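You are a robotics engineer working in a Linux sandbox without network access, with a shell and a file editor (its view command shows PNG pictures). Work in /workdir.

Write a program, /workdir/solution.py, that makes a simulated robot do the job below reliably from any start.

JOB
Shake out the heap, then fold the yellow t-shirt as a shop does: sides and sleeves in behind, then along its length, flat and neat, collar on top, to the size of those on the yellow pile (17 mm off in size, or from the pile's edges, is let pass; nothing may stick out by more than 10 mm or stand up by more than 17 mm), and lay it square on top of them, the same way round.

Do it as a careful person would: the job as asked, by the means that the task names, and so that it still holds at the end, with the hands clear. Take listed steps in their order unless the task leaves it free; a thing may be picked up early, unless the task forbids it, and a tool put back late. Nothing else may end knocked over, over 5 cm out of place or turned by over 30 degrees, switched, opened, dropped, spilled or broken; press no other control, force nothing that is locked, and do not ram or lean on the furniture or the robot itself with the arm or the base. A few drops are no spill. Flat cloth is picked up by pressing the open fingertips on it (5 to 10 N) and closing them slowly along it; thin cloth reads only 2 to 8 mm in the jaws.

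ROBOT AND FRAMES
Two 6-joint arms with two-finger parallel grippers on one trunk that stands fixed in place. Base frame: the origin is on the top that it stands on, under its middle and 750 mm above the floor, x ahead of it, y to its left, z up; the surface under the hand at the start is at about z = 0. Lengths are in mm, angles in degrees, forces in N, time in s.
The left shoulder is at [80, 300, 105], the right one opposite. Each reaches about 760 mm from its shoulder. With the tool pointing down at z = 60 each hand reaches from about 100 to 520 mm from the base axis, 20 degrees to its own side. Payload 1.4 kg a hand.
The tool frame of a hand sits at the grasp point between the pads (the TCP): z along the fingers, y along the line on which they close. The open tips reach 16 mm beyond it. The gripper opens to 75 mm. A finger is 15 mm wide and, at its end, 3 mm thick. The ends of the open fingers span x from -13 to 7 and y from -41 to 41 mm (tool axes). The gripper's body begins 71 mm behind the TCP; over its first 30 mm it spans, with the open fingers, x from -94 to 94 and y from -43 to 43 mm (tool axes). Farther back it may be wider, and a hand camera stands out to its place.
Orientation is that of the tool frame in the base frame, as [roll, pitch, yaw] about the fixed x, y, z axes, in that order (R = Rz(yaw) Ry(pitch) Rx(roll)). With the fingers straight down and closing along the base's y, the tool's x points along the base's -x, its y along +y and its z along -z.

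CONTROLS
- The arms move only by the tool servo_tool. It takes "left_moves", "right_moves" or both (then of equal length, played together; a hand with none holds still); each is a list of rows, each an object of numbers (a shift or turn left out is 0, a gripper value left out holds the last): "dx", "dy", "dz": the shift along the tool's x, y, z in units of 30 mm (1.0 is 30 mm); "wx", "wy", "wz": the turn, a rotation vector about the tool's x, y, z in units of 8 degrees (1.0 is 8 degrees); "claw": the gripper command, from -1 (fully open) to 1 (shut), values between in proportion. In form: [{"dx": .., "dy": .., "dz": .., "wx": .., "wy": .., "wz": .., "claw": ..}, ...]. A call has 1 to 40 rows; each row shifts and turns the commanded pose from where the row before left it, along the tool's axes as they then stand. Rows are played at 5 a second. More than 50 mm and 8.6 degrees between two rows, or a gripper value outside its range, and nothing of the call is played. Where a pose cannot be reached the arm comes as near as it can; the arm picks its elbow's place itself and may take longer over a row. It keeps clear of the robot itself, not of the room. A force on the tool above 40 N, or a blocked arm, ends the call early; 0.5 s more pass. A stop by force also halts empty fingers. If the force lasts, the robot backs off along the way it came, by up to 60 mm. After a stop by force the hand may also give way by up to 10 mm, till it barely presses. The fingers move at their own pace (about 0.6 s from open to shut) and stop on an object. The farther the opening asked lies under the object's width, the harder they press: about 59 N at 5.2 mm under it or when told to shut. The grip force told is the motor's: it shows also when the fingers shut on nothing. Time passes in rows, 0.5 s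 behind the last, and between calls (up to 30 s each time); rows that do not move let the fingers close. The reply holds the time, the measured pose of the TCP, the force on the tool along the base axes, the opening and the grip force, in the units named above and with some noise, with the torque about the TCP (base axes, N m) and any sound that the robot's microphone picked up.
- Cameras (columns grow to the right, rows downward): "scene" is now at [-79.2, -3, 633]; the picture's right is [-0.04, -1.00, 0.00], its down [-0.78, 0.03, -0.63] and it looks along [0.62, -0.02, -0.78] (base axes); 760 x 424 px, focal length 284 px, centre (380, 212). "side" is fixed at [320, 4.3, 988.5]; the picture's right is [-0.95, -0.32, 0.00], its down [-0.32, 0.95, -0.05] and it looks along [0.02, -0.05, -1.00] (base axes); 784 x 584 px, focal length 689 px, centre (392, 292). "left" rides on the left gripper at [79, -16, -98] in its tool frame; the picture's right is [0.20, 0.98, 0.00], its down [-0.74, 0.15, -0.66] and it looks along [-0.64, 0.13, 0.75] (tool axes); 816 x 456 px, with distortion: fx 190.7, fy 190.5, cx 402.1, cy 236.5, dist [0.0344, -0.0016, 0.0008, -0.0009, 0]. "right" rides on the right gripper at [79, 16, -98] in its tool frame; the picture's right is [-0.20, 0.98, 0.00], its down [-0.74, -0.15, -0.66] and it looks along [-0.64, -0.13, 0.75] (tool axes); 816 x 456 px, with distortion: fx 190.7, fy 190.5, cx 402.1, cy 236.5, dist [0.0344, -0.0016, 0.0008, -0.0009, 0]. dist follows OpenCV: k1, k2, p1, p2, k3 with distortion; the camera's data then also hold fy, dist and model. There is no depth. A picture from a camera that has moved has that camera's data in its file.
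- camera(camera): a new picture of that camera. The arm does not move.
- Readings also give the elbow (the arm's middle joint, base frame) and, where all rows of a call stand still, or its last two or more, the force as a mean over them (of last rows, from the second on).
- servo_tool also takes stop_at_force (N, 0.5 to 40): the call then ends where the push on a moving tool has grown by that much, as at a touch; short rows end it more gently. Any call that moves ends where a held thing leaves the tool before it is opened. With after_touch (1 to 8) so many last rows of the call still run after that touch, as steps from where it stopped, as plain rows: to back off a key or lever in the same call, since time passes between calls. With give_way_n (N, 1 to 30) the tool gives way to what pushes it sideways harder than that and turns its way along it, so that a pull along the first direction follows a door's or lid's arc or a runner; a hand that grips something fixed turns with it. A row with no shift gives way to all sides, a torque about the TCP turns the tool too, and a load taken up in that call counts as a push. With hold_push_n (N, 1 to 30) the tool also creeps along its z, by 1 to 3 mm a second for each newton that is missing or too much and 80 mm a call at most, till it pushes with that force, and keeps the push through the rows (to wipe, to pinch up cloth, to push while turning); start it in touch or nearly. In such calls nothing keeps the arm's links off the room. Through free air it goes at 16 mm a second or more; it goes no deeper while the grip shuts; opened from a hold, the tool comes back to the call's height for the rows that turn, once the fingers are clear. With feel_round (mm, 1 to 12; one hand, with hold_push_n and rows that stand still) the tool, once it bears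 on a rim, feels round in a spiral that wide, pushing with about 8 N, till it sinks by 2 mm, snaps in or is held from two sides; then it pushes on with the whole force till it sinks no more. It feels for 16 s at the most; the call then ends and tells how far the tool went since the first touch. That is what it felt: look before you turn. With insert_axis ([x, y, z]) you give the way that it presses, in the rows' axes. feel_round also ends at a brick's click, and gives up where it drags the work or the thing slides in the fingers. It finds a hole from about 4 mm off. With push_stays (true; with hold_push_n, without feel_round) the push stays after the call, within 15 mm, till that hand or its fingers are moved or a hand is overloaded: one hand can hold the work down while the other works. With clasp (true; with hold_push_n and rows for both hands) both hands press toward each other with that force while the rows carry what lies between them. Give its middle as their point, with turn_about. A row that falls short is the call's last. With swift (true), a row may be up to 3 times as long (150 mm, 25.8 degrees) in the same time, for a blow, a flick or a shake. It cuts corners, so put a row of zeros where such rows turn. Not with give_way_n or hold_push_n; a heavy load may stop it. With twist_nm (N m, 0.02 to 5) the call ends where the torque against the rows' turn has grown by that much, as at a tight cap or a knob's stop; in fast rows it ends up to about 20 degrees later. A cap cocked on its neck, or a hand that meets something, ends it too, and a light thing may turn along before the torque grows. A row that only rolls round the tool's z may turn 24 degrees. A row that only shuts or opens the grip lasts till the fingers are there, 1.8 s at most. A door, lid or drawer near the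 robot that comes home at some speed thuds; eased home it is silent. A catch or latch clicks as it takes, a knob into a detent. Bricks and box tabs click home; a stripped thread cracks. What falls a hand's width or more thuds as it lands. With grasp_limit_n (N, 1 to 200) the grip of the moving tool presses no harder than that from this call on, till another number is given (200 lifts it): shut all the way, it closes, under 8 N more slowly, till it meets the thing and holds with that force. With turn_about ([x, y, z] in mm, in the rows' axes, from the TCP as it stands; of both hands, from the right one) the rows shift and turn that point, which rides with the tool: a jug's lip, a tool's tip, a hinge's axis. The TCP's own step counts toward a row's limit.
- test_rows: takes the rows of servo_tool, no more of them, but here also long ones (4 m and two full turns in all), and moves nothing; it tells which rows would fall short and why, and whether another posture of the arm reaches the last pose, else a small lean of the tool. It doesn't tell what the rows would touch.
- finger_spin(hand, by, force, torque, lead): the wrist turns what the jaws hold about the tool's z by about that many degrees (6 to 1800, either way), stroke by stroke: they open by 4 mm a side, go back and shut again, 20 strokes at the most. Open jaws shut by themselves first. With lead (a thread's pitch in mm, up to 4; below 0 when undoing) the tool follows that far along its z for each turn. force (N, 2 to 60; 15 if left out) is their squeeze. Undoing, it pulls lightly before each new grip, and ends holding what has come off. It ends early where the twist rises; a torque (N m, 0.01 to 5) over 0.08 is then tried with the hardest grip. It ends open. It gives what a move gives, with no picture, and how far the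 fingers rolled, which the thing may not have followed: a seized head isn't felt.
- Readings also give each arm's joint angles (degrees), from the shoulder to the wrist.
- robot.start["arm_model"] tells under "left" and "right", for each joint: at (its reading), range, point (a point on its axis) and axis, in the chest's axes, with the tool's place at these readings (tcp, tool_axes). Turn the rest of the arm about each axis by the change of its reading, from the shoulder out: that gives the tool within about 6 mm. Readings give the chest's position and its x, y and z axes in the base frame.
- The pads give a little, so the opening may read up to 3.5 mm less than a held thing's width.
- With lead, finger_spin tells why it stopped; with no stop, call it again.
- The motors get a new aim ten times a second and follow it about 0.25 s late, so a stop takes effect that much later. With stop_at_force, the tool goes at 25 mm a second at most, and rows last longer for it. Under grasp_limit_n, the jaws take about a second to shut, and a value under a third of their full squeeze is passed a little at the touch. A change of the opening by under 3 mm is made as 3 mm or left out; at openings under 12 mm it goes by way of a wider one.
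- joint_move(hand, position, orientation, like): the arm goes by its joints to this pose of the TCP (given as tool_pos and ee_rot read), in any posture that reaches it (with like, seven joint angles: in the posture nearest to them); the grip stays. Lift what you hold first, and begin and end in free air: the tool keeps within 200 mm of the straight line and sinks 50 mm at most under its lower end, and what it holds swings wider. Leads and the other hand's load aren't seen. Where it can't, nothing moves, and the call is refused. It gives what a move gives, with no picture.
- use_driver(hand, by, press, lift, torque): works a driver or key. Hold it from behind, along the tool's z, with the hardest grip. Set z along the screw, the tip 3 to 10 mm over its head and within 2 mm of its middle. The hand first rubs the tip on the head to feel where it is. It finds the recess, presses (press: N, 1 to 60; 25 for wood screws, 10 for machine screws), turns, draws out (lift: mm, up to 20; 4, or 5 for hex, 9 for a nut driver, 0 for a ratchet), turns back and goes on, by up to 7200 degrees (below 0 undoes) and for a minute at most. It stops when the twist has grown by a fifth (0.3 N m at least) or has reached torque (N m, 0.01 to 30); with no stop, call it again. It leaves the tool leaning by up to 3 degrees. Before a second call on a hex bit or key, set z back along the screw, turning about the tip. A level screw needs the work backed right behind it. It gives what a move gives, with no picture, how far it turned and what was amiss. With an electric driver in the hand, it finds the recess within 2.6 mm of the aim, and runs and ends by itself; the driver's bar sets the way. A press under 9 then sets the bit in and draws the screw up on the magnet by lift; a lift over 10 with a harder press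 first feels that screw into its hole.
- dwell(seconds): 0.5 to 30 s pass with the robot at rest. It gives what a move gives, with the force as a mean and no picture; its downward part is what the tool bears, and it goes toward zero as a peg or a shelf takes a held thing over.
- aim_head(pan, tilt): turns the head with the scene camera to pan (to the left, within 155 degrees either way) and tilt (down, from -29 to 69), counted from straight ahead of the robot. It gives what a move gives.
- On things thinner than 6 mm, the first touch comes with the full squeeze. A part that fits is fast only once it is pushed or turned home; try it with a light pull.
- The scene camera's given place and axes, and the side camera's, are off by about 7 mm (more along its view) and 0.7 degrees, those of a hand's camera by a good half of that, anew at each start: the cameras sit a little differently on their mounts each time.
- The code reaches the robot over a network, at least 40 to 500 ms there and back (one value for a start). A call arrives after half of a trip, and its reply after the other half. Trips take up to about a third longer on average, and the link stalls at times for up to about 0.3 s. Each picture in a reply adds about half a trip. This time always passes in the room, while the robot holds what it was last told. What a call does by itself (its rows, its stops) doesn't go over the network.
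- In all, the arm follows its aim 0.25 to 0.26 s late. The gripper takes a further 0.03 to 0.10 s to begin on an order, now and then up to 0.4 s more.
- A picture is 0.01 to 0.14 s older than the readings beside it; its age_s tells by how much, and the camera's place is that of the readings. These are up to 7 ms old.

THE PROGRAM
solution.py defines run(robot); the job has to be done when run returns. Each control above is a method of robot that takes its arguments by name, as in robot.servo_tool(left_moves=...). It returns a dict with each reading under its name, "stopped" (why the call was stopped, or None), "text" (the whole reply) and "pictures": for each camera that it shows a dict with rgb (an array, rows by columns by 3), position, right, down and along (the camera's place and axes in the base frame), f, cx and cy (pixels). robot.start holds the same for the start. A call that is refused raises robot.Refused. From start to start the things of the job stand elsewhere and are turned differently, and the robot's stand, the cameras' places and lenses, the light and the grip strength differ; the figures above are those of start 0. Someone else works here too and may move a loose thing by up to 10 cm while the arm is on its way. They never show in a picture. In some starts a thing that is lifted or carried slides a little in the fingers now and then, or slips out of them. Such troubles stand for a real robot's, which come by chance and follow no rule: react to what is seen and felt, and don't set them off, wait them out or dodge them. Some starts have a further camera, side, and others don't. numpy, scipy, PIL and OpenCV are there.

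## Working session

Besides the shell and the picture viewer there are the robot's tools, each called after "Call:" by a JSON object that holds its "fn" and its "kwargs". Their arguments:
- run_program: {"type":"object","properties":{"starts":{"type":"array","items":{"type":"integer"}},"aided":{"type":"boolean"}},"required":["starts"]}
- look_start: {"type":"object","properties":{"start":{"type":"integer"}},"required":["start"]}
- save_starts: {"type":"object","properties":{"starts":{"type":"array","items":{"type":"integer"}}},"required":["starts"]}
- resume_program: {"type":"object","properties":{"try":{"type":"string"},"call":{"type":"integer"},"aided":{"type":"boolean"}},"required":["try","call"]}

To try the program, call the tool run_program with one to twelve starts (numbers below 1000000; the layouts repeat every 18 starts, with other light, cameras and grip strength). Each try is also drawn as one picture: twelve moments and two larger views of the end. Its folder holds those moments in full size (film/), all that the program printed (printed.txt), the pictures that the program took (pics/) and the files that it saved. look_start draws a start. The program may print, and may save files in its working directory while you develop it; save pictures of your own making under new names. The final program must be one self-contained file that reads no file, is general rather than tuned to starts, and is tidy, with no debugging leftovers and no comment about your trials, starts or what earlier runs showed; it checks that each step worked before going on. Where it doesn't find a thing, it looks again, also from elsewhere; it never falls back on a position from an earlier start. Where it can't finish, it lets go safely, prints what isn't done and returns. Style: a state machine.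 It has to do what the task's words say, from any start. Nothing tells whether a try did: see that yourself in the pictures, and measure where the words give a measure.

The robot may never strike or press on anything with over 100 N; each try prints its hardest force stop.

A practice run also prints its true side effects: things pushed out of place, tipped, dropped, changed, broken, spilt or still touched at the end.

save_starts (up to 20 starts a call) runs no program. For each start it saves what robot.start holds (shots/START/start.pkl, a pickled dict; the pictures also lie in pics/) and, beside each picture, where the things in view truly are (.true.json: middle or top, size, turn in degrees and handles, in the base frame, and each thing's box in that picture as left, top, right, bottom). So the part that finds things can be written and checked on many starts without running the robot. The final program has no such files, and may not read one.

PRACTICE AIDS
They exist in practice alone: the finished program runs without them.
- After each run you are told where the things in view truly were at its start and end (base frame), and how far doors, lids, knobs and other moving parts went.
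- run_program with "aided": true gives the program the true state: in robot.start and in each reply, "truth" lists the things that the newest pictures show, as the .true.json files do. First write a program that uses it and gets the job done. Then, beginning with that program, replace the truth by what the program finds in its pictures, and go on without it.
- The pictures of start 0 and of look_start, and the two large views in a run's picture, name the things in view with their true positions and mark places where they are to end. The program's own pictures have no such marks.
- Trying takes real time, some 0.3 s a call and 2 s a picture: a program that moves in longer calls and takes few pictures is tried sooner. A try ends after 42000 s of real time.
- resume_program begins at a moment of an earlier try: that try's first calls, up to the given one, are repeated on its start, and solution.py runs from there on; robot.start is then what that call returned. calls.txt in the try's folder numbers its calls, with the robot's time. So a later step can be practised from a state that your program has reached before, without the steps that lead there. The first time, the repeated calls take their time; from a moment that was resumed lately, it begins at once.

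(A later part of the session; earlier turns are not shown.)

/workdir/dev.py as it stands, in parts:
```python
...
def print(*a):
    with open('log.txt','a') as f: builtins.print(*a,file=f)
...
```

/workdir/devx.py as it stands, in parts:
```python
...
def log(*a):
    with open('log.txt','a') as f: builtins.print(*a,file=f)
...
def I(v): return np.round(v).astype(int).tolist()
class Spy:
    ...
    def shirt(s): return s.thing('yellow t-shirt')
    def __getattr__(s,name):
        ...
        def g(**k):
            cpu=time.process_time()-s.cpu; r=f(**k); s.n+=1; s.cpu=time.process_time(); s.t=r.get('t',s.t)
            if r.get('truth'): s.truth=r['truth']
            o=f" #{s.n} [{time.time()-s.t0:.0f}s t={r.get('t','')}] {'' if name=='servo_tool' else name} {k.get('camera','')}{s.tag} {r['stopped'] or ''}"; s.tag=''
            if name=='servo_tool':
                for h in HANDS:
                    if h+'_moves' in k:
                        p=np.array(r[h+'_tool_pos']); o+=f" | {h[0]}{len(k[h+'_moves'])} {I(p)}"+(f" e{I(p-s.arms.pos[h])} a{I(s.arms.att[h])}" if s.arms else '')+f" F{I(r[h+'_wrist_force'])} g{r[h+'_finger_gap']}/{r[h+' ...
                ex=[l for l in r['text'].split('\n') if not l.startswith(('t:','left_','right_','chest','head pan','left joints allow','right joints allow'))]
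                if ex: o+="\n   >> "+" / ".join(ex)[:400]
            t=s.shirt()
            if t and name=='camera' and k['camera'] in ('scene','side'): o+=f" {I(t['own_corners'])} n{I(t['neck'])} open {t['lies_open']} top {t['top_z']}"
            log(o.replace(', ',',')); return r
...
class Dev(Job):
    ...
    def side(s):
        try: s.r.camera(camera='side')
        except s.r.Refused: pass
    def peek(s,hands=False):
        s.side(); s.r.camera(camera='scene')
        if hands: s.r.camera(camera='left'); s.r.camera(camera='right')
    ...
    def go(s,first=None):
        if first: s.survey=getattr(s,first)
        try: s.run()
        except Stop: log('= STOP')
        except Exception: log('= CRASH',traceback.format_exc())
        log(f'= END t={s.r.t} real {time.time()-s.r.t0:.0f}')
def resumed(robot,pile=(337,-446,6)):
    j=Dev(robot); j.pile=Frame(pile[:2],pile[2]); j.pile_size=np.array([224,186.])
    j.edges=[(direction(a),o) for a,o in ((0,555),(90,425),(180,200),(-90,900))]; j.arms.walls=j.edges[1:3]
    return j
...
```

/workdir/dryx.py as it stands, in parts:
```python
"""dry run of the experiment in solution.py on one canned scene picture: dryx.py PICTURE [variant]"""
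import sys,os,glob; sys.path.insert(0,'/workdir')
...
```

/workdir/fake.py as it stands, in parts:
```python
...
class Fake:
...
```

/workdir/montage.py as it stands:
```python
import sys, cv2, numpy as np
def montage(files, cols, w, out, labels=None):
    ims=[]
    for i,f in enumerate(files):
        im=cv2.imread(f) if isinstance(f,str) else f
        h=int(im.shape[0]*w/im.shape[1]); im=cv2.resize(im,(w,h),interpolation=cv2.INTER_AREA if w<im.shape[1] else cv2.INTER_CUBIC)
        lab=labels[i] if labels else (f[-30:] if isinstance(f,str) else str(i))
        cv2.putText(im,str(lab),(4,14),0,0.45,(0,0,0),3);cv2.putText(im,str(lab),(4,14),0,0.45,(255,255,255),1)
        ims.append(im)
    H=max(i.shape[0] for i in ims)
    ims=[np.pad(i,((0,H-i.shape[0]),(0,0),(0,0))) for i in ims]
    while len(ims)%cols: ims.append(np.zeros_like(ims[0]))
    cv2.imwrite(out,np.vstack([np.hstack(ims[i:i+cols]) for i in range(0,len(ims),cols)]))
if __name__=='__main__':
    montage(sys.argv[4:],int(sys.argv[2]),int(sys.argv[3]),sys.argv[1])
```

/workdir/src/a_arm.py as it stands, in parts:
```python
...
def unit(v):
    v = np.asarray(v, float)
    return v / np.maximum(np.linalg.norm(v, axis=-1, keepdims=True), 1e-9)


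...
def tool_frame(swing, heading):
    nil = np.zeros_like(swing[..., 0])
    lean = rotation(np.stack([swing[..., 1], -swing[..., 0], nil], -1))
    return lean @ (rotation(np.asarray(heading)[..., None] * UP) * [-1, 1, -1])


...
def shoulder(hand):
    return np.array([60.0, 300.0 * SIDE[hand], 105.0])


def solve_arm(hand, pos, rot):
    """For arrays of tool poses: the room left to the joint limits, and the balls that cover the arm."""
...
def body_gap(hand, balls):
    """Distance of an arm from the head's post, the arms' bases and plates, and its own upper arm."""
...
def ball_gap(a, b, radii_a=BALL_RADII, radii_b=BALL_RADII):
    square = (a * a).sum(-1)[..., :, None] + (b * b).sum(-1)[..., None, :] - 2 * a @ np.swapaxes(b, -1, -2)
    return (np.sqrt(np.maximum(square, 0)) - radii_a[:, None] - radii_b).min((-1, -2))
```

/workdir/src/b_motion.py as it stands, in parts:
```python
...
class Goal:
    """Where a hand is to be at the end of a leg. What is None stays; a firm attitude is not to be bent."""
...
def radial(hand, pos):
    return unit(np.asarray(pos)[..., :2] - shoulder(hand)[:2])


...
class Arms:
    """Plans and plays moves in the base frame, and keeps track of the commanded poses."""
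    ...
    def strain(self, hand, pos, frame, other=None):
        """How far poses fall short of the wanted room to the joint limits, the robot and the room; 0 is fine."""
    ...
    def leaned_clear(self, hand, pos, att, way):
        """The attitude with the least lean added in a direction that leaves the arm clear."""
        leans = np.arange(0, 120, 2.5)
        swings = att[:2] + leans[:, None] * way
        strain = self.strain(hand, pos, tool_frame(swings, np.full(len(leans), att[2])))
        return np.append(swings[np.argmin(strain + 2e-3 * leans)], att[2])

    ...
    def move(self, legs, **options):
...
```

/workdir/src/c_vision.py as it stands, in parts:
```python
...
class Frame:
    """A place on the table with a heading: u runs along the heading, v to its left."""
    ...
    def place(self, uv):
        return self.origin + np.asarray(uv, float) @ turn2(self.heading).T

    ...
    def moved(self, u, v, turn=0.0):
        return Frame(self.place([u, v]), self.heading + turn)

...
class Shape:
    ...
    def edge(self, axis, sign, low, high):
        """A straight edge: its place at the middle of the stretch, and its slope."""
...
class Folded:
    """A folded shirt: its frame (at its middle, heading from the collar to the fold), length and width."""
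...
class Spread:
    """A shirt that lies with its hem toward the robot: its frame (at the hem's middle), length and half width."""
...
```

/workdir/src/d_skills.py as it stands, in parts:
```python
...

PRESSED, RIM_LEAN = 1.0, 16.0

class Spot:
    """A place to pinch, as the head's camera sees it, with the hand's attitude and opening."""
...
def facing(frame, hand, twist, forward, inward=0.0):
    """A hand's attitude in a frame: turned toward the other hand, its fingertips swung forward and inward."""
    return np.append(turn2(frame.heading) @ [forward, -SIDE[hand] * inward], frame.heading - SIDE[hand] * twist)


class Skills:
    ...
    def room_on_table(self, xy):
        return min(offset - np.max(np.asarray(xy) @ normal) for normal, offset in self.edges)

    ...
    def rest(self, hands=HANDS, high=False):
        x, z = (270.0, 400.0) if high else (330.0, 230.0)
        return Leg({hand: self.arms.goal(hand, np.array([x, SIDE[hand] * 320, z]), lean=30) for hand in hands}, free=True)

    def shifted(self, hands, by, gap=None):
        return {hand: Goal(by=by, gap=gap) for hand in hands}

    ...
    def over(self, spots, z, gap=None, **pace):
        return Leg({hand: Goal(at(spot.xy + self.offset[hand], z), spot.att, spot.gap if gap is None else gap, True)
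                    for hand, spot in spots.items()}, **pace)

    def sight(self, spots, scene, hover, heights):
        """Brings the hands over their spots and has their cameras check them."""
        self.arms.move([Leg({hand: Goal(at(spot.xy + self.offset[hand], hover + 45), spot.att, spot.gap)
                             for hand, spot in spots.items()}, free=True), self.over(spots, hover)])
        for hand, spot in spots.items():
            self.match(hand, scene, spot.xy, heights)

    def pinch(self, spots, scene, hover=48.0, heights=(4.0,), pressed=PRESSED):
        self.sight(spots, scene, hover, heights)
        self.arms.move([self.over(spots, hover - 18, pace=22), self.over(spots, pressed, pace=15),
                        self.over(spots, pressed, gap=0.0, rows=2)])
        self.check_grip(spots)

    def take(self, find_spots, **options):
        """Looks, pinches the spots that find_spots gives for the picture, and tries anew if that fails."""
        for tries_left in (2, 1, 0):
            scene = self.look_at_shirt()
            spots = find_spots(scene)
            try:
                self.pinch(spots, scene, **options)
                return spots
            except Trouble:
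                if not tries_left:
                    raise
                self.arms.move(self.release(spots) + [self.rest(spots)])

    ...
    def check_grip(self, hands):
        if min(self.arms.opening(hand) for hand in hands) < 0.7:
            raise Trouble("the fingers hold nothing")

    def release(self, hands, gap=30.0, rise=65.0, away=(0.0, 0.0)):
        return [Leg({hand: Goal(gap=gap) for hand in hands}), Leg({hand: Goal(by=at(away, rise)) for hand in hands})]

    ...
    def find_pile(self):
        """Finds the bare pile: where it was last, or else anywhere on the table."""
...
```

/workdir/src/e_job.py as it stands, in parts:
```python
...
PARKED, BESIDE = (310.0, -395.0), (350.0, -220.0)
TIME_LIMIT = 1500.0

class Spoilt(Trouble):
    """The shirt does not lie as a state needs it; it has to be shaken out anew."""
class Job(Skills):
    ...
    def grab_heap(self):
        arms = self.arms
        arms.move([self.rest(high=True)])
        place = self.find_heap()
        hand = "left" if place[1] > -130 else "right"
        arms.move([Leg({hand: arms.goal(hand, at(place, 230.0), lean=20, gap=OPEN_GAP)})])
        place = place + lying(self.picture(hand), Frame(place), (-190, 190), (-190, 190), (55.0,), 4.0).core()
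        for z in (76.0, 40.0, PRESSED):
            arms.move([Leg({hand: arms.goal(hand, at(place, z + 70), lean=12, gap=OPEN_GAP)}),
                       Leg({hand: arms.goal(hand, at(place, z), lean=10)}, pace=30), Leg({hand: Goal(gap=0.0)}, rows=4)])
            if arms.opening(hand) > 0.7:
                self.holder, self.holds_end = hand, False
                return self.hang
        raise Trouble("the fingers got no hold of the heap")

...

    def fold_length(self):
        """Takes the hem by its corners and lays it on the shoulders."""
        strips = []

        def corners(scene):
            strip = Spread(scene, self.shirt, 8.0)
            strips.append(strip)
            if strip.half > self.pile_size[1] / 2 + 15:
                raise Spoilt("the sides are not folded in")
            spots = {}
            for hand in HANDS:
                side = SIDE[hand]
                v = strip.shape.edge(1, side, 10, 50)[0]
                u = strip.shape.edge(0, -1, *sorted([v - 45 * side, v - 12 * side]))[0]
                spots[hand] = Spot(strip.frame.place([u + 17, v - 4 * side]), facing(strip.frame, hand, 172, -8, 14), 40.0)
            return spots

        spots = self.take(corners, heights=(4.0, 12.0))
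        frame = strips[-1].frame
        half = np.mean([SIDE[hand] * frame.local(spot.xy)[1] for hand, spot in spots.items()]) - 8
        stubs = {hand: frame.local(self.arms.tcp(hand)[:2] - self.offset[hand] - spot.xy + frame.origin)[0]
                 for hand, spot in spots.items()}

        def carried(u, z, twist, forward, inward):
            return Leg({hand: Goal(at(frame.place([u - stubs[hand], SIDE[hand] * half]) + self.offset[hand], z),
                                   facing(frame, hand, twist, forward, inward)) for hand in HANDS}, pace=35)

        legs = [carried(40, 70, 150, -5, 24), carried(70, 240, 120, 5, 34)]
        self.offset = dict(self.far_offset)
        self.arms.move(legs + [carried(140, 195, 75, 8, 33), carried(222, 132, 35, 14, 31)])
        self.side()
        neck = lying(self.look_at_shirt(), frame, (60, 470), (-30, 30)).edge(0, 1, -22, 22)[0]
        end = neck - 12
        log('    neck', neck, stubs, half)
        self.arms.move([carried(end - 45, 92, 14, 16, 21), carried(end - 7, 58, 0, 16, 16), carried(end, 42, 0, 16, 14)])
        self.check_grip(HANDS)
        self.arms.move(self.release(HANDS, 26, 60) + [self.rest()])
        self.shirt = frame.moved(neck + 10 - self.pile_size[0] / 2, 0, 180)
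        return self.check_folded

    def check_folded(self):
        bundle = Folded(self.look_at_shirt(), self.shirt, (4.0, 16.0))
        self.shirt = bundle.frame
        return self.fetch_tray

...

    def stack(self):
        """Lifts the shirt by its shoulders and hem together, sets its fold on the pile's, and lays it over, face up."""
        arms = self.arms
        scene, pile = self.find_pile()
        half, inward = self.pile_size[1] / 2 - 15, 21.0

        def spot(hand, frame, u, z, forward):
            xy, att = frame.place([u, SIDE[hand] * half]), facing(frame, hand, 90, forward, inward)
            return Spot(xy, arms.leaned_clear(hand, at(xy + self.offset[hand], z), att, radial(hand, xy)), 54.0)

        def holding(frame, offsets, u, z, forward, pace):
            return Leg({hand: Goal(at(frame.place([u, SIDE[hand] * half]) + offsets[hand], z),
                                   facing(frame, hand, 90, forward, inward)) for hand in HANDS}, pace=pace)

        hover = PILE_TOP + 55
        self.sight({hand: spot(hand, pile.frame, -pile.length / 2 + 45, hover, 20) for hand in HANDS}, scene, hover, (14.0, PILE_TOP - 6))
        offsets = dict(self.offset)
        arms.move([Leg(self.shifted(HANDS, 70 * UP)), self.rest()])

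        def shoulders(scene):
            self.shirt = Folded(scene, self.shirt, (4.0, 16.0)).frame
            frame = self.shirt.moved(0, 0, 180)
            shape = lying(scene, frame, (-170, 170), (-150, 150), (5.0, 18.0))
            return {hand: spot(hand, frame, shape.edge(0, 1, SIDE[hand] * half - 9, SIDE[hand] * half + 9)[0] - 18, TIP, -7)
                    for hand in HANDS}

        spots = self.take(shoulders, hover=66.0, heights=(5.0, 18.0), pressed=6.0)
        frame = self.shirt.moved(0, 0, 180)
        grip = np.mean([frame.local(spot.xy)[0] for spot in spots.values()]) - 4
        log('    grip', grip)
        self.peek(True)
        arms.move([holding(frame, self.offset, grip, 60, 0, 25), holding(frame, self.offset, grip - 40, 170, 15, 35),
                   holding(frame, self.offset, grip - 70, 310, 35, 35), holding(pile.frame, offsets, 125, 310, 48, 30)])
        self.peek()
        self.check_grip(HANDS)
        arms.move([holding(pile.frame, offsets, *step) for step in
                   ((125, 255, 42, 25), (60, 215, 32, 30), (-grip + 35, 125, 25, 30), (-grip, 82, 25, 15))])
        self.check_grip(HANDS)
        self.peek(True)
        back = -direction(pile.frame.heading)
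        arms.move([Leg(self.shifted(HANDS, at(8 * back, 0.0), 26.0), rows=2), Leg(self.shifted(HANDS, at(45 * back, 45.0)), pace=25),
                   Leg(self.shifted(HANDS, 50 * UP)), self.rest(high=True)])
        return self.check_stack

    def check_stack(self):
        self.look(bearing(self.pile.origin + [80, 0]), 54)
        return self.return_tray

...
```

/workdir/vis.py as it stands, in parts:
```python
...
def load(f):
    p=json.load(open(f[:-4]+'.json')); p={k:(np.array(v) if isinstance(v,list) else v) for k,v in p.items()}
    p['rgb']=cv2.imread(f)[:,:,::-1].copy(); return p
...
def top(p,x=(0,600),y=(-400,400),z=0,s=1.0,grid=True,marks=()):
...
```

```bash
cd /workdir && sed -i "s/if not l.startswith(('t:','left_'/if not l.startswith(('stops so far','t:','left_'/" devx.py && grep -n "#23 \|#29 " runs/038_start26/log.txt | cut -c170-400; cat > pt.py <<'E'
"""pt.py RUN cols name:xc:yc:z[:half] ... top views (or name@r0:r1:c0:c1 crops) -> v/a.png"""
import sys,os
from vis import *
from montage import montage
d=sorted(glob.glob('runs/'+sys.argv[1]))[-1]; ims=[]; labs=[]
for a in sys.argv[3:]:
    if '@' in a:
        n,r=a.split('@'); r0,r1,c0,c1=map(int,r.split(':')); f=sorted(glob.glob(f'{d}/pics/{n}*.png'))[0]
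        ims.append(np.ascontiguousarray(load(f)['rgb'][r0:r1,c0:c1,::-1]))
    else:
        n,xc,yc,z,*r=a.split(':'); xc,yc,z=int(xc),int(yc),int(z); h=int(r[0]) if r else 170; f=sorted(glob.glob(f'{d}/pics/{n}*.png'))[0]
        ims.append(top(load(f),(xc-h,xc+h),(yc-h,yc+h),z,h/240))
    labs.append(f.split('/')[-1][:-4])
if os.path.exists('v/a.png'): os.remove('v/a.png')
montage(ims,int(sys.argv[2]),400,'v/a.png',labs)
E
python pt.py '038*' 4 087:340:0:15:240 109:360:10:20 113:360:10:20 156:360:-220:55 090@60:400:200:620 139@60:400:200:620 145@60:400:200:620 146@60:400:200:620
```

```text
the measured one | l5 [128,80,23] e[-2,0,22] a[-7,-14,-169] F[-1,0,0] g39.7/0 | r5 [136,-82,24] e[0,0,23] a[-9,14,175] F[1,-1,1] g40.3/0
he measured one | l5 [133,82,22] e[1,-1,22] a[-8,-14,-171] F[0,0,0] g38.7/0 | r5 [138,-84,25] e[0,-3,24] a[-8,14,173] F[-1,-1,0] g39.4/0
```

View /workdir/v/a.png

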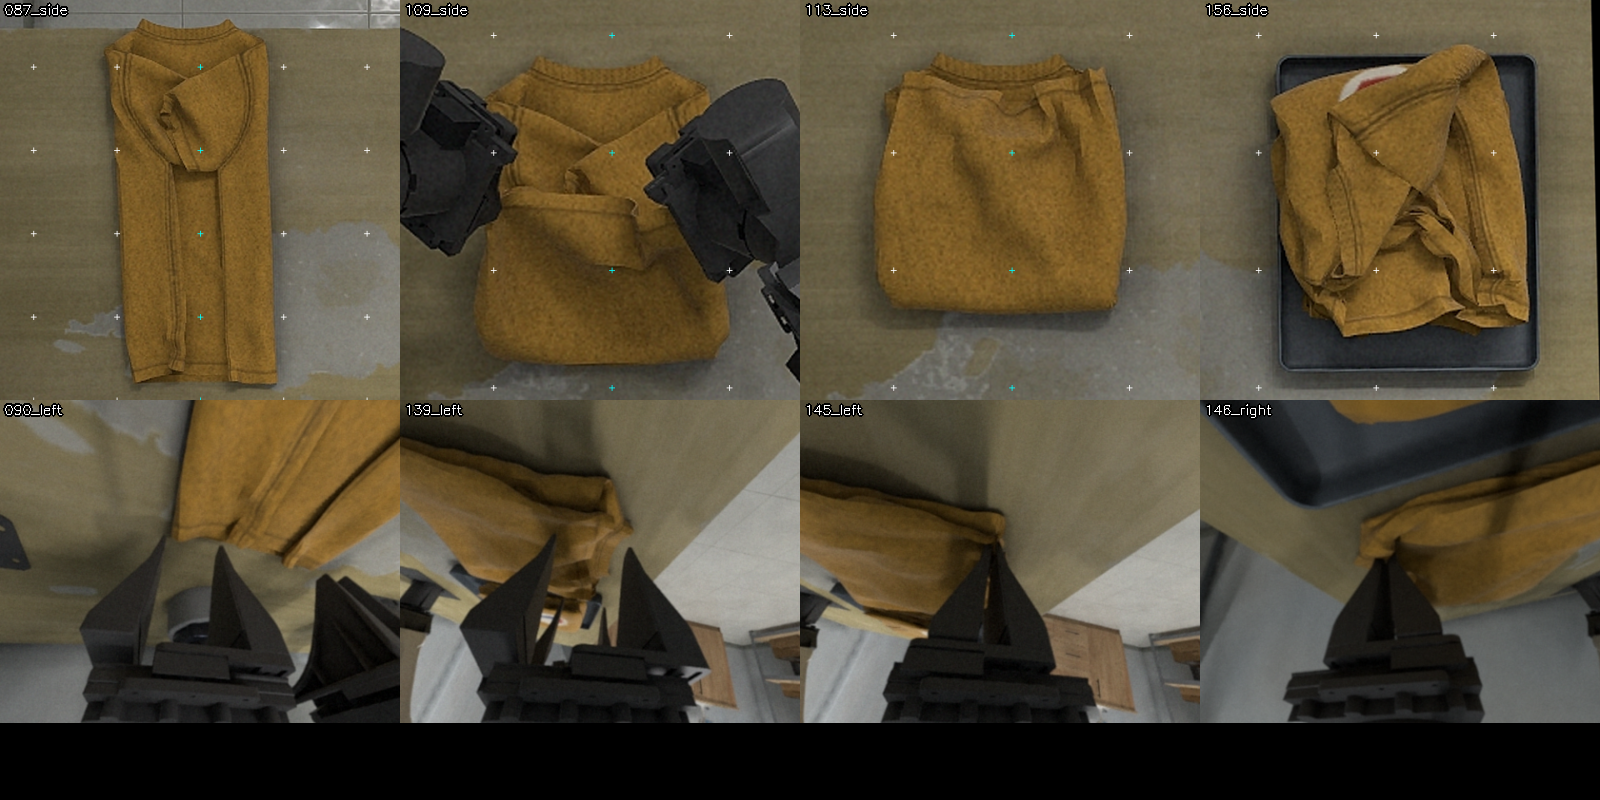

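```bash
cd /workdir && cat > compl.py <<'E'
import re,glob,numpy as np
exec(open('/workdir/devx.py').read())
rows=[]
for f in sorted(glob.glob('runs/0[2-9]*/log.txt')):
    prev={}
    for l in open(f):
        for m in re.finditer(r'\| ([lr])\d+ \[([-\d,]+)\] e\[([-\d,]+)\] a\[([-\d,]+)\] F\[([-\d,]+)\] g([\d.]+)',l):
            h={'l':'left','r':'right'}[m[1]]; p,e,a,F=(np.array(eval(m[k]),float) for k in (2,3,4,5))
            if p[2]<27 and e[2]>10 and 'stopped' not in l and float(m[6])<9: rows.append((f[5:16],h,p,e,a,F,float(m[6])))
            prev[h]=e
print(len(rows))
def jac(hand,pos,rot):
    sl,B=solve_arm(hand,pos,rot); n=len(HAND_BALLS)
    wrist,motor,knuckle,elbow=B[n],B[n+1],B[n+2],B[n+5]
    base=shoulder(hand); out=unit((wrist-base)*[1,1,0]); across=np.cross(UP,out); root=base+20*out
    axes=np.array([UP,across,across,across,unit(wrist-motor),rot[:,2]]); pts=np.array([base,root,elbow,knuckle,wrist,pos])
    return axes,pts
def pred(K,r,mu=0):
    _,h,p,e,a,F,g=r; rot=tool_frame(a[:2],a[2]); ax,pts=jac(h,p,rot); tip=p+TIP*rot[:,2]
    Jt=np.cross(ax,tip-pts)/1000; Jp=np.cross(ax,p-pts)/1000
    d=1000*Jp.T@(Jt[:,2]/K); return d*e[2]/d[2], e[2]/d[2]
def KK(x): return np.exp(np.array([x[0],x[0],x[1],x[2],x[3],x[3]]))
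res=lambda x: np.concatenate([np.r_[pred(KK(x),r)[0][:2]-r[3][:2],0.7*(pred(KK(x),r)[1]-r[5][2])] for r in rows])
if __name__=='__main__':
    s=optimize.least_squares(res,np.log([80,80,10,10.]),loss='soft_l1',f_scale=4); print(np.exp(s.x), np.sqrt((s.fun.reshape(-1,3)**2).mean(0)), np.sqrt((np.array([r[3][:2] for r in rows])**2).mean(0)))
    for r in rows[-34:]:
        d,F=pred(KK(s.x),r); print(r[0],r[1][0],I(r[2]),I(r[4]),'e',I(r[3]),'pred',I(d[:2]),'F',I(r[5]),round(F),r[6])
E
python compl.py
```

```text
169
[ 61.8 118.2  13.1  24.5] [4.3 3.8 1.1] [5.5 7.5]
031_start26 l [118, 34, 23] [-32, -27, -134] e [9, -28, 22] pred [3, -19] F [1, 3, 9] 12 0.0
031_start26 r [144, -51, 21] [-8, 6, 140] e [11, 13, 20] pred [5, 13] F [-2, -2, 15] 14 5.4
031_start26 l [130, 31, 25] [-24, -26, -133] e [10, -27, 24] pred [6, -23] F [1, 3, 10] 12 2.6
031_start26 r [150, -38, 22] [-15, 32, 115] e [14, 24, 21] pred [8, 21] F [1, -2, 8] 10 4.8
032_start26 l [137, 52, 23] [0, -9, 10] e [1, -17, 22] pred [5, -20] F [0, 2, 14] 14 4.2
032_start26 r [144, -65, 21] [0, 9, -6] e [0, 12, 20] pred [5, 18] F [0, -4, 16] 14 3.8
033_start26 l [436, 228, 18] [5, 0, 2] e [1, -5, 17] pred [5, -1] F [-1, 0, 7] 7 2.2
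033_start26 r [158, 148, 25] [0, 0, 0] e [-1, -4, 24] pred [0, 6] F [0, -1, 9] 7 3.2
033_start26 l [160, -143, 24] [0, 0, 4] e [0, 1, 23] pred [0, -6] F [0, 3, 7] 6 2.2
033_start26 r [450, -212, 17] [0, 0, 2] e [2, 5, 16] pred [1, 1] F [2, 1, 8] 6 2.2
033_start26 l [133, 59, 24] [0, -9, 11] e [1, -21, 23] pred [6, -21] F [-2, 4, 14] 15 4.2
033_start26 r [144, -80, 21] [0, 9, -5] e [2, 8, 20] pred [6, 18] F [1, -4, 18] 15 2.2
033_start26 l [368, 83, 26] [1, -32, -88] e [19, -12, 24] pred [14, -11] F [-1, 2, 10] 8 7.0
033_start26 r [375, -50, 24] [-1, 23, 92] e [16, 12, 23] pred [10, 9] F [0, 0, 7] 7 7.0
034_start26 l [138, 60, 23] [0, -9, 11] e [6, -20, 22] pred [6, -20] F [-1, 4, 16] 15 3.8
034_start26 r [142, -76, 21] [0, 9, -5] e [1, 12, 20] pred [5, 18] F [1, -3, 15] 15 3.2
034_start26 l [394, 107, 21] [-3, -32, -95] e [21, -8, 20] pred [10, -7] F [-1, 1, 8] 7 5.8
034_start26 r [376, -47, 22] [2, 23, 85] e [14, 8, 21] pred [10, 9] F [0, 0, 6] 7 6.7
036_start26 l [138, 68, 21] [-7, -14, -169] e [11, -17, 20] pred [7, -24] F [-2, 3, 16] 11 3.2
036_start26 r [142, -74, 20] [-9, 14, 175] e [3, 12, 18] pred [7, 21] F [-1, -3, 12] 10 1.9
036_start26 l [357, 87, 23] [1, -32, -87] e [25, -12, 22] pred [13, -10] F [0, 0, 7] 8 6.4
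036_start26 r [356, -54, 23] [-1, 23, 93] e [12, 10, 22] pred [11, 10] F [0, 0, 8] 8 6.1
037_start26 l [138, 68, 21] [-7, -14, -169] e [11, -18, 20] pred [7, -24] F [-2, 3, 16] 11 3.2
037_start26 r [143, -72, 20] [-9, 14, 175] e [4, 14, 19] pred [8, 23] F [-2, -3, 12] 11 3.2
037_start26 l [495, 103, 20] [-7, -21, -90] e [5, -4, 14] pred [3, -2] F [1, 0, 5] 4 2.9
037_start26 r [485, -62, 21] [-7, 21, 90] e [-4, 2, 15] pred [3, 2] F [-2, -1, 4] 4 4.2
038_start26 l [437, 228, 18] [5, 0, 2] e [1, -5, 17] pred [5, -1] F [-1, 0, 8] 7 2.2
038_start26 r [159, 148, 25] [0, 0, -3] e [-2, -3, 24] pred [0, 6] F [0, -1, 9] 7 2.2
038_start26 l [161, -142, 24] [0, 0, 4] e [1, 1, 23] pred [0, -6] F [1, 1, 9] 6 1.9
038_start26 r [447, -210, 17] [0, 0, 0] e [2, 5, 16] pred [1, 1] F [-1, 0, 7] 6 2.6
038_start26 l [139, 72, 21] [-8, -14, -171] e [7, -14, 20] pred [8, -24] F [-2, 3, 16] 12 1.9
038_start26 r [146, -62, 20] [-8, 14, 173] e [9, 18, 19] pred [7, 22] F [-2, -3, 13] 10 2.9
038_start26 l [460, 87, 22] [-8, -21, -91] e [-3, -2, 16] pred [3, -3] F [0, 0, 6] 4 3.8
038_start26 r [466, -57, 23] [-6, 21, 89] e [-5, 6, 17] pred [4, 3] F [-2, -1, 4] 4 3.2
```

```bash
cd /workdir && python - <<'E'
s=open('src/d_skills.py').read()
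a=s.index("    def pinch(self"); b=s.index("    def take(self")
s=s[:a]+'''    def pinch(self, spots, scene, hover=48.0, heights=(4.0,)):
        """Presses the open fingertips down, undoes the slide that the soft arm makes in doing so, and shuts them."""
        arms = self.arms
        self.sight(spots, scene, hover, heights)
        give = {hand: np.linalg.norm(spot.xy - shoulder(hand)[:2]) / 20 - 2 for hand, spot in spots.items()}
        arms.move([self.over(spots, hover - 14, pace=22),
                   Leg({hand: Goal(at(spot.xy + self.offset[hand], TOUCH - give[hand]), firm=True)
                        for hand, spot in spots.items()}, pace=8)])
        arms.move([Leg({hand: Goal(by=(arms.pos[hand] - arms.tcp(hand)) * [1, 1, -1] - give[hand] * UP, firm=True)
                        for hand in spots}, pace=8),
                   Leg({hand: Goal(gap=0.0, firm=True) for hand in spots}, rows=2)])
        self.check_grip(spots)

'''+s[b:]
s=s.replace("PRESSED, RIM_LEAN = 1.0, 16.0","TOUCH, RIM_LEAN = 21.0, 16.0")
open('src/d_skills.py','w').write(s)

s=open('src/e_job.py').read()
s=s.replace("(76.0, 40.0, PRESSED)","(76.0, 40.0, 4.0)")
a=s.index("    def fold_length"); b=s.index("    def check_folded")
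s=s[:a]+'''    def fold_length(self):
        """Takes the hem, with the sides that are turned in on it, and lays it on the shoulders."""
        strips = []

        def hem(scene):
            strip = Spread(scene, self.shirt, 8.0)
            strips.append(strip)
            if strip.half > self.pile_size[1] / 2 + 15:
                raise Spoilt("the sides are not folded in")
            spots = {}
            for hand in HANDS:
                v = SIDE[hand] * HEM_GRIP
                u = strip.shape.edge(0, -1, v - 14, v + 10)[0]
                spots[hand] = Spot(strip.frame.place([u + 12, v]), facing(strip.frame, hand, 90, 6, 30), 44.0)
            return spots

        self.take(hem, heights=(4.0, 10.0))
        self.peek(True)
        strip, frame = strips[-1], strips[-1].frame
        overhangs = self.room_on_table(frame.place([strip.length, 0])) < -15
        length = 2 * self.pile_size[0] - 14 if overhangs else strip.length
        end = length - 54

        def carried(share, z, forward):
            offsets = {hand: (1 - share) * self.offset[hand] + share * self.far_offset[hand] for hand in HANDS}
            return Leg({hand: Goal(at(frame.place([20 + share * (end - 20), SIDE[hand] * HEM_GRIP]) + offsets[hand], z),
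                                   facing(frame, hand, 90, forward, 30)) for hand in HANDS}, pace=35)

        self.arms.move([carried(0.02, 55, 6), carried(0.2, 130, 8), carried(0.52, 172, 10)])
        self.side()
        self.arms.move([carried(0.8, 128, 10), carried(0.97, 66, 10), carried(1.0, 44, 10)])
        self.check_grip(HANDS)
        self.arms.move(self.release(HANDS, 26, 60) + [self.rest()])
        self.shirt = frame.moved(length - self.pile_size[0] / 2, 0, 180)
        return self.check_folded

'''+s[b:]
s=s.replace("TIME_LIMIT = 1500.0","HEM_GRIP = 66.0\nTIME_LIMIT = 1500.0")
a=s.index("    def stack(self):"); b=s.index("    def check_stack")
s=s[:a]+'''    def stack(self):
        """Lifts the shirt by its fold, sets its collar on the pile's, and lays it over, face up."""
        arms = self.arms
        scene, pile = self.find_pile()
        half, inward = self.pile_size[1] / 2 - 14, 22.0

        def fold_spots(frame, z, forward):
            spots = {}
            for hand in HANDS:
                xy, att = frame.place([0, SIDE[hand] * half]), facing(frame, hand, 90, forward, inward)
                spots[hand] = Spot(xy, arms.leaned_clear(hand, at(xy + self.offset[hand], z), att, radial(hand, xy)), 42.0)
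            return spots

        def holding(frame, offsets, u, z, forward, pace):
            return Leg({hand: Goal(at(frame.place([u, SIDE[hand] * half]) + offsets[hand], z),
                                   facing(frame, hand, 90, forward, inward)) for hand in HANDS}, pace=pace)

        hover = PILE_TOP + 55
        self.sight(fold_spots(pile.frame.moved(pile.length / 2 - 15, 0), hover, 0), scene, hover, (14.0, PILE_TOP - 6))
        offsets = dict(self.offset)
        arms.move([Leg(self.shifted(HANDS, 70 * UP)), self.rest()])
        lengths = []

        def fold_ends(scene):
            bundle = Folded(scene, self.shirt, (4.0, 16.0))
            self.shirt = bundle.frame
            lengths.append(bundle.length)
            return fold_spots(bundle.frame.moved(bundle.length / 2 - 8, 0, 180), TIP, 4)

        self.take(fold_ends, hover=62.0, heights=(8.0, 20.0))
        frame, end = self.shirt.moved(0, 0, 180), lengths[-1] / 2 - 25
        log('    bundle', lengths, end)
        arms.move([holding(frame, self.offset, -90, 50, 0, 25), holding(frame, self.offset, -20, 170, 15, 35),
                   holding(frame, self.offset, -40, 310, 42, 35), holding(pile.frame, offsets, -135, 305, 42, 30)])
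        self.check_grip(HANDS)
        self.peek(True)
        arms.move([holding(pile.frame, offsets, *step) for step in
                   ((-142, 272, 38, 25), (-128, 232, 28, 25), (-22, 172, 12, 30), (end - 38, 117, 4, 30), (end, 80, 0, 15))])
        self.check_grip(HANDS)
        self.peek(True)
        arms.move(self.release(HANDS, 30, 70) + [self.rest(high=True)])
        return self.check_stack

'''+s[b:]
open('src/e_job.py','w').write(s)
open('solution.py','w').write('''exec(open('/workdir/devx.py').read())
@guarded
def run(robot):
    j=resumed(robot); j.max_troubles=1; j.stop_at='return_tray'
    j.offset={'left':np.array([-18.,-3]),'right':np.array([-10.,2])}; j.far_offset={'left':np.array([-4.,8]),'right':np.array([-11.,1])}
    j.shirt=Frame((135,0),2.5); j.go('fold_length')
''')
E
grep -n "" runs/038_start26/calls.txt | sed -n 64,72p | cut -c1-150; grep -n "fold_side" -A6 runs/038_start26/log.txt | grep match
python dryx.py '038*/pics/088_scene.png,036*/pics/104_scene.png,036*/pics/104_scene.png,038*/pics/127_scene.png,038*/pics/127_scene.png,036*/pics/104_scene.png' 0 | grep -v ">>" | head -50
```

```text
64:64 116.8 s camera
65:65 117.0 s camera
66:66 120.1 s servo_tool
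67:67 123.6 s servo_tool
68:68 127.0 s servo_tool
69:69 127.1 s camera
70:70 127.2 s camera
71:71 133.3 s servo_tool
72:72 133.4 s camera
9-    match left [442, 228] offset [-6, 6]
11-    match right [169, 147] offset [-8, 4]
19-    match right [457, -216] offset [-12, 2]
21-    match left [178, -139] offset [-18, -3]
= fold_length t=0 #0
   STRAIN 0.66
      left 30 31 [124, 57, 48, 6, -25, -88] slack 37 body 26
   STRAIN 0.66
      left 34 35 [124, 57, 48, 6, -25, -88] slack 37 body 26
   STRAIN 0.66
      left 38 39 [124, 57, 48, 6, -25, -88] slack 37 body 26
   STRAIN 0.66
      left 37 38 [124, 57, 48, 6, -25, -88] slack 37 body 26
   STRAIN 1.19
      left 4 5 [124, 57, 10, 6, -25, -88] slack 31 body 0
      right 4 5 [133, -70, 11, 5, 30, 92] slack 25 body -3
   STRAIN 1.57
      left 0 3 [124, 57, 10, 6, -25, -88] slack 31 body 0
      right 1 3 [133, -70, 1, 5, 30, 92] slack 23 body -10
   STRAIN 0.8
      left 0 34 [124, 57, 10, 6, -25, -88] slack 31 body 0
      right 0 34 [133, -70, 11, 5, 30, 92] slack 25 body -3
   STRAIN 0.8
      left 0 39 [124, 57, 10, 6, -25, -88] slack 31 body 0
      right 0 39 [133, -70, 11, 5, 30, 92] slack 25 body -3
   STRAIN 0.8
      left 0 42 [124, 57, 10, 6, -25, -88] slack 31 body 0
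      right 0 42 [133, -70, 11, 5, 30, 92] slack 25 body -3
   STRAIN 0.8
      left 0 38 [124, 57, 10, 6, -25, -88] slack 31 body 0
      right 0 38 [133, -70, 11, 5, 30, 92] slack 25 body -3
= check_folded t=23.3 #18
= fetch_tray t=23.3 #20
= stack t=24.6 #23
= TROUBLE Trouble the yellow pile is not seen | line ['find_pile']
= STOP
= END t=25.3 real 1
```

```bash
cd /workdir && python - <<'E'
exec(open('/workdir/devx.py').read())
f=Frame((0,0))
for x in (125,140):
  for v,lean,tw,fw in [(66,30,90,6),(70,26,90,6),(70,27,96,6),(70,28,100,4),(70,26,90,0),(74,23,90,4),(72,25,92,2),(66,30,90,-4)]:
    B={}
    for h in HANDS:
        a=facing(f,h,tw,fw,lean); sl,B[h]=solve_arm(h,np.array([x,SIDE[h]*v,12.]),tool_frame(a[:2],a[2]))
    print(x,v,lean,tw,fw,'body',round(body_gap('left',B['left'])),'hands',round(ball_gap(B['left'],B['right'])),'slack',round(sl))
E
```

```text
125 66 30 90 6 body -10 hands 18 slack 25
125 70 26 90 6 body -3 hands 13 slack 28
125 70 27 96 6 body 0 hands 18 slack 27
125 70 28 100 4 body 4 hands 16 slack 26
125 70 26 90 0 body 3 hands 16 slack 30
125 74 23 90 4 body 4 hands 5 slack 30
125 72 25 92 2 body 4 hands 15 slack 29
125 66 30 90 -4 body 0 hands 23 slack 28
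140 66 30 90 6 body -1 hands 18 slack 26
140 70 26 90 6 body 5 hands 13 slack 29
140 70 27 96 6 body 10 hands 18 slack 27
140 70 28 100 4 body 15 hands 16 slack 27
140 70 26 90 0 body 12 hands 16 slack 31
140 74 23 90 4 body 12 hands 7 slack 31
140 72 25 92 2 body 13 hands 17 slack 30
140 66 30 90 -4 body 11 hands 23 slack 29
```

```bash
cd /workdir && sed -i 's/HEM_GRIP = 66.0/HEM_GRIP = 70.0/; s/facing(strip.frame, hand, 90, 6, 30), 44.0/facing(strip.frame, hand, 96, 2, 26), 44.0/; s/facing(frame, hand, 90, forward, 30)) for hand in HANDS}, pace=35/facing(frame, hand, 96, forward, 26)) for hand in HANDS}, pace=35/' src/e_job.py && sed -i "s/j.far_offset={'left':np.array(\[-4.,8\]),'right':np.array(\[-11.,1\])}/j.far_offset={'left':np.array([-6.,6]),'right':np.array([-12.,2])}/" solution.py && python dryx.py '038*/pics/088_scene.png,036*/pics/104_scene.png,036*/pics/104_scene.png,036*/pics/104_scene.png,038*/pics/127_scene.png,038*/pics/127_scene.png,036*/pics/104_scene.png' 0 | grep -v ">>" | grep -v "^      " | tr '\n' ';'
```

```text
= fold_length t=0 #0;   STRAIN 0.83;   STRAIN 1.14;   STRAIN 0.73;= check_folded t=14.6 #14;= fetch_tray t=14.6 #16;= stack t=15.9 #21;    bundle [np.float64(221.25)] 85.625;   STRAIN 2.42;= TROUBLE Trouble no clear way for the arm | line ['move'];= STOP;= END t=29.9 real 1;;
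```

Call:
{"fn": "resume_program", "kwargs": {"try": "038_start26", "call": 68, "aided": true}}

```text
start 26: the program ran to its end; ended at 202 s after 44 calls; force stops 0; side effects: rs tray was pushed out of place; rs tee is still touched; picture: runs/039_start26/film.png
truly, at the start (base frame, mm): yellow t-shirt middle [366.0, -66.0, 33.0], its own corners (two of the hem, then the upper outer ends) [[378.0, -44.0, 1.0], [378.0, -96.0, 2.0], [414.0, -143.0, 1.0], [309.0, -27.0, 1.0]], the middle of its top edge [373.0, -91.0, 69.0], 18% lying open; folded yellow t-shirt middle [338.0, -446.0, 35.0], turned 96.0 degrees; folded yellow t-shirt middle [334.0, -445.0, 14.0], turned 95.0 degrees; stock tray middle [337.0, -443.0, 11.0], turned 96.0 degrees
truly, at the end (base frame, mm): yellow t-shirt middle [433.0, 18.0, 11.0], its own corners (two of the hem, then the upper outer ends) [[547.0, -21.0, 12.0], [531.0, 44.0, 5.0], [452.0, 4.0, 12.0], [452.0, 52.0, 17.0]], the middle of its top edge [543.0, 29.0, 3.0], 26% lying open; folded yellow t-shirt middle [347.0, -218.0, 14.0], turned 90.0 degrees; stock tray middle [349.0, -220.0, 11.0], turned 91.0 degrees; folded yellow t-shirt middle [349.0, -223.0, 35.0], turned 92.0 degrees
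```

```bash
cd /workdir && cat > sl.sh <<'E'
cut -c1-${2:-210} runs/$1*/log.txt | grep -v "aim_head\|camera scene\|camera left\|camera right"; ls runs/$1*/pics | grep png | sed 's/.png//' | tr '\n' ' '
E
sh sl.sh 039
```

```text
= fold_length t=0 #0
 #1 [1s t=] camera side  [[127,-33,19],[142,34,28],[458,1,15],[457,44,27]] n[554,23,2] open 0.53 top 31.0
 #4 [4s t=132.9]    | l16 [127,61,50] e[3,-1,2] a[2,-21,-93] F[0,-1,0] g43.5/0 | r16 [130,-75,50] e[-4,-1,2] a[2,31,98] F[-1,0,0] g43.2/0
    match left [142, 64] offset [-18, 4]
    match right [143, -76] offset [-7, 8]
 #7 [9s t=134.7]    | l4 [126,67,23] e[3,-2,12] a[2,-21,-93] F[-1,2,13] g43.5/0 | r4 [132,-68,23] e[-4,0,12] a[2,31,98] F[-1,-3,12] g43.2/0
 #8 [50s t=141.5]    | l3 [130,63,24] e[8,-8,11] a[2,-21,-93] F[0,0,9] g4.8/16 | r3 [139,-60,23] e[-1,8,9] a[2,31,98] F[1,0,3] g5.1/11
 #9 [52s t=] camera side  [[124,-34,25],[133,23,29],[448,4,14],[446,47,27]] n[544,27,2] open 0.51 top 32.0
 #13 [72s t=144.8]    | l10 [326,77,173] e[2,-1,1] a[7,-22,-94] F[-2,0,-1] g4.5/15 | r10 [325,-62,173] e[-7,0,1] a[16,33,98] F[-4,-3,-3] g4.8/10
 #14 [73s t=] camera side  [[309,-33,175],[333,31,173],[448,4,14],[446,47,27]] n[544,27,2] open 0.33 top 184.0
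 #15 [86s t=147.2]    | l8 [502,84,44] e[-2,-2,0] a[11,-26,-93] F[-2,1,1] g4.5/15 | r8 [500,-56,50] e[-4,2,6] a[13,29,98] F[-3,-1,0] g5.1/9
 #16 [125s t=155.8]    | l16 [334,320,231] e[4,0,1] a[30,2,4] F[2,0,3] g26.6/0 | r16 [329,-320,233] e[-1,0,3] a[30,-2,-4] F[1,1,0] g25.9/0
= check_folded t=155.8 #16
 #17 [125s t=] camera side  [[550,-21,12],[533,36,4],[451,3,12],[454,52,16]] n[544,27,2] open 0.28 top 38.0
= fetch_tray t=155.8 #18
 #19 [127s t=157.7]    | l4 [273,318,401] e[3,-2,1] a[57,5,5] F[0,0,-3] g26.6/0 | r4 [264,-323,404] e[-6,-3,4] a[57,-5,-5] F[1,2,3] g25.9/0
 #22 [129s t=162.4]    | r11 [345,-568,71] e[-1,1,5] a[13,18,6] F[-3,4,-1] g23.0/0
 #24 [130s t=164.0]    | r4 [346,-566,31] e[1,-1,6] a[13,18,6] F[2,0,1] g23.0/0
 #25 [131s t=165.1]    | r2 [343,-560,29] e[-1,-1,4] a[11,17,6] F[-1,0,6] g5.4/49
 #26 [134s t=168.3]    | r13 [347,-334,28] e[4,-6,2] a[0,16,0] F[3,-2,-1] g5.1/22
 #27 [135s t=170.0]    | r5 [340,-345,151] e[-2,3,1] a[8,16,0] F[-2,2,-2] g16.0/0
= fetch_tray t=170.0 #27
 #28 [136s t=172.0]    | l7 [273,318,401] e[3,-2,1] a[57,5,5] F[-1,0,-1] g26.6/0 | r7 [265,-321,401] e[-5,-1,1] a[57,-5,-5] F[0,-1,-5] g16.0/0
= stack t=173.3 #30
 #31 [138s t=174.3]    | l1 [273,318,401] e[3,-2,1] a[57,5,5] F[0,0,0] g26.6/0 | r1 [264,-320,402] e[-6,0,2] a[57,-5,-5] F[0,0,-1] g16.0/0
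 #34 [140s t=179.1]    | l14 [427,-147,102] e[0,-2,1] a[13,-35,-86] F[-7,8,-3] g42.6/0 | r14 [445,-295,105] e[-3,4,4] a[-1,22,94] F[-4,1,-2] g42.2/0
    match left [444, -149] offset [-9, 6]
    match right [455, -306] offset [-4, 10]
 #37 [143s t=182.8]    | l14 [333,320,232] e[3,0,2] a[30,2,4] F[-3,0,-2] g42.6/0 | r14 [328,-319,232] e[-2,1,2] a[30,-2,-4] F[2,0,2] g42.2/0
 #40 [146s t=188.0]    | l14 [345,91,65] e[4,-1,3] a[5,-22,-88] F[1,0,1] g42.6/0 | r14 [348,-62,66] e[-4,0,4] a[3,22,92] F[-1,0,1] g42.2/0
    match left [351, 86] offset [-10, 10]
    match right [356, -72] offset [-4, 5]
 #43 [160s t=190.3]    | l7 [348,92,21] e[8,-4,16] a[5,-22,-88] F[-1,0,10] g42.6/0 | r7 [354,-62,21] e[2,5,17] a[3,22,92] F[-1,0,7] g41.9/0
 #44 [269s t=201.7]    | l4 [353,91,24] e[21,-10,19] a[5,-22,-88] F[0,1,6] g6.4/35 | r4 [362,-62,24] e[11,10,20] a[3,22,92] F[-1,0,6] g6.4/23
    bundle [np.float64(200.73837209302326)] 75.36918604651163
= TROUBLE Trouble no clear way for the arm | line ['move']
= STOP
= END t=201.7 real 269
090_side 092_scene 094_left 095_right 099_side 100_scene 101_left 102_right 104_side 108_side 109_scene 112_scene 114_right 122_scene 125_scene 127_left 128_right 131_scene 133_left 134_right 
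```

```bash
cd /workdir && python pt.py '039*' 5 099:250:0:15 101@60:400:200:620 102@60:400:200:620 104:400:10:60 108:440:20:20
```

```text
(no output)
```

View /workdir/v/a.png

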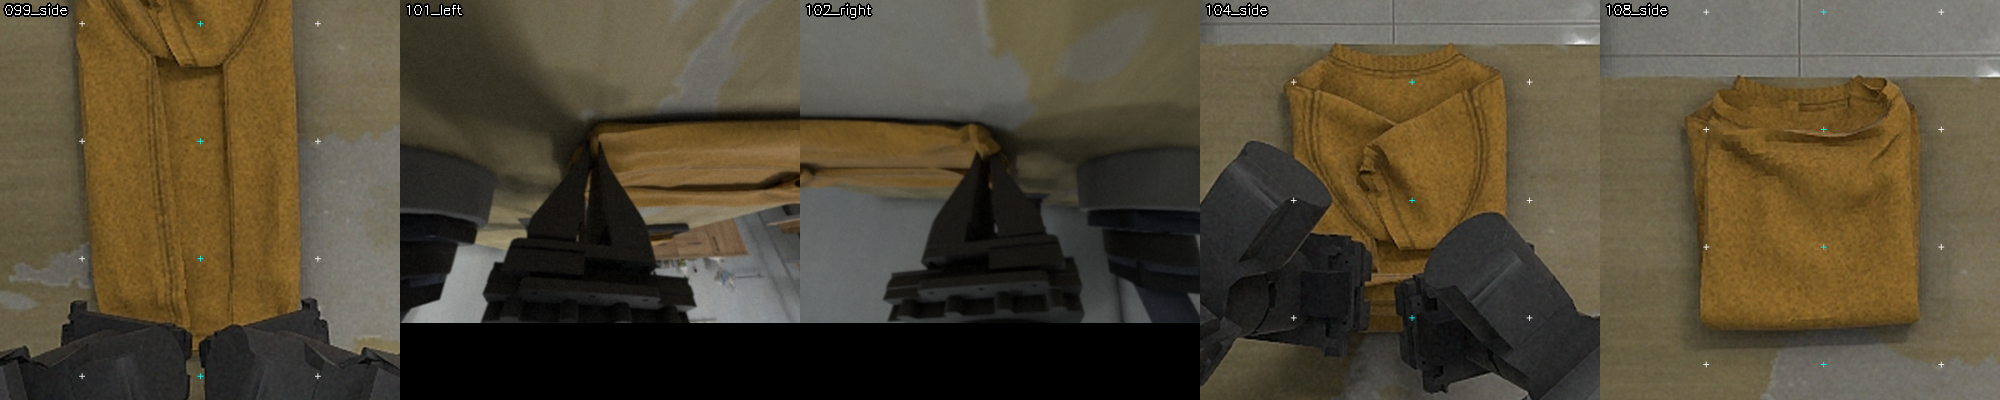

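```bash
cd /workdir && python - <<'E'
exec(open('/workdir/devx.py').read())
from fake import Fake
A=Arms(Fake()); f=Frame((0,0))
for yc in (-220,-190):
 for x,z in [(210,305),(240,305),(270,305),(210,270),(240,270),(220,232),(250,232),(330,172),(420,80),(470,80)]:
    out=[]
    for fw in (0,10,20,30,40,50,60):
        B={};st=0
        for h in HANDS:
            a=facing(f,h,90,fw,22); p=np.array([x,yc+SIDE[h]*79,z],float); R=tool_frame(a[:2],a[2]); B[h]=(p,R,solve_arm(h,p,R)[1])
        out.append('/'.join(f"{A.strain(h,B[h][0],B[h][1],B[OTHER[h]][2]):.1f}" for h in HANDS))
    print(yc,x,z,' '.join(out))
E
```

```text
-220 210 305 6.6/6.4 5.7/5.3 4.8/4.1 3.9/2.9 2.8/1.8 1.6/1.3 1.3/9.9
-220 240 305 7.1/6.2 6.2/4.9 5.1/3.5 4.0/2.1 2.8/0.8 1.4/1.0 1.3/1.3
-220 270 305 7.8/6.2 6.7/4.6 5.5/3.1 4.2/1.5 2.9/0.8 1.4/1.0 1.3/1.3
-220 210 270 4.7/5.1 3.9/4.1 3.0/3.0 2.0/2.0 1.4/1.0 1.0/1.0 2.2/9.9
-220 240 270 5.3/4.8 4.4/3.6 3.3/2.4 2.2/1.1 1.0/0.8 1.0/1.0 1.3/1.3
-220 220 232 3.0/3.8 2.1/2.8 1.7/1.7 0.5/0.7 0.8/0.8 1.0/1.0 1.3/1.3
-220 250 232 3.7/3.5 2.7/2.3 1.5/1.1 0.5/0.5 0.8/0.8 1.0/1.0 1.3/1.3
-220 330 172 3.4/1.1 1.9/0.0 0.4/0.2 0.5/0.5 0.8/0.8 1.0/1.0 1.3/1.3
-220 420 80 3.8/0.0 1.9/0.0 0.2/0.2 0.5/0.5 0.8/0.8 1.0/1.0 1.3/1.3
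-220 470 80 6.1/0.0 4.0/0.0 2.0/0.2 0.5/0.5 0.8/0.8 1.0/1.0 1.3/1.3
-190 210 305 5.2/5.8 4.4/4.5 3.5/3.1 2.5/1.7 2.1/0.8 1.0/1.0 1.3/1.3
-190 240 305 5.8/5.7 4.8/4.3 3.8/2.8 2.6/1.2 1.7/0.8 1.0/1.0 1.3/1.3
-190 270 305 6.5/5.7 5.4/4.1 4.2/2.4 2.8/0.8 1.4/0.8 1.0/1.0 1.3/1.3
-190 210 270 3.4/4.5 2.8/3.3 2.4/2.1 0.8/0.8 0.8/0.8 1.0/1.0 1.3/1.3
-190 240 270 4.0/4.3 3.0/3.0 2.2/1.7 0.7/0.5 0.8/0.8 1.0/1.0 1.3/1.3
-190 220 232 2.7/3.2 1.2/2.1 0.2/0.9 0.5/0.5 0.8/0.8 1.0/1.0 1.3/1.3
-190 250 232 2.7/3.0 2.2/1.7 0.2/0.4 0.5/0.5 0.8/0.8 1.0/1.0 1.3/1.3
-190 330 172 1.9/0.8 0.4/0.0 0.2/0.2 0.5/0.5 0.8/0.8 1.0/1.0 1.3/1.3
-190 420 80 2.4/0.0 0.4/0.0 0.2/0.2 0.5/0.5 0.8/0.8 1.0/1.0 1.3/1.3
-190 470 80 4.7/0.0 2.6/0.0 0.5/0.2 0.5/0.5 0.8/0.8 1.0/1.0 1.3/1.3
```

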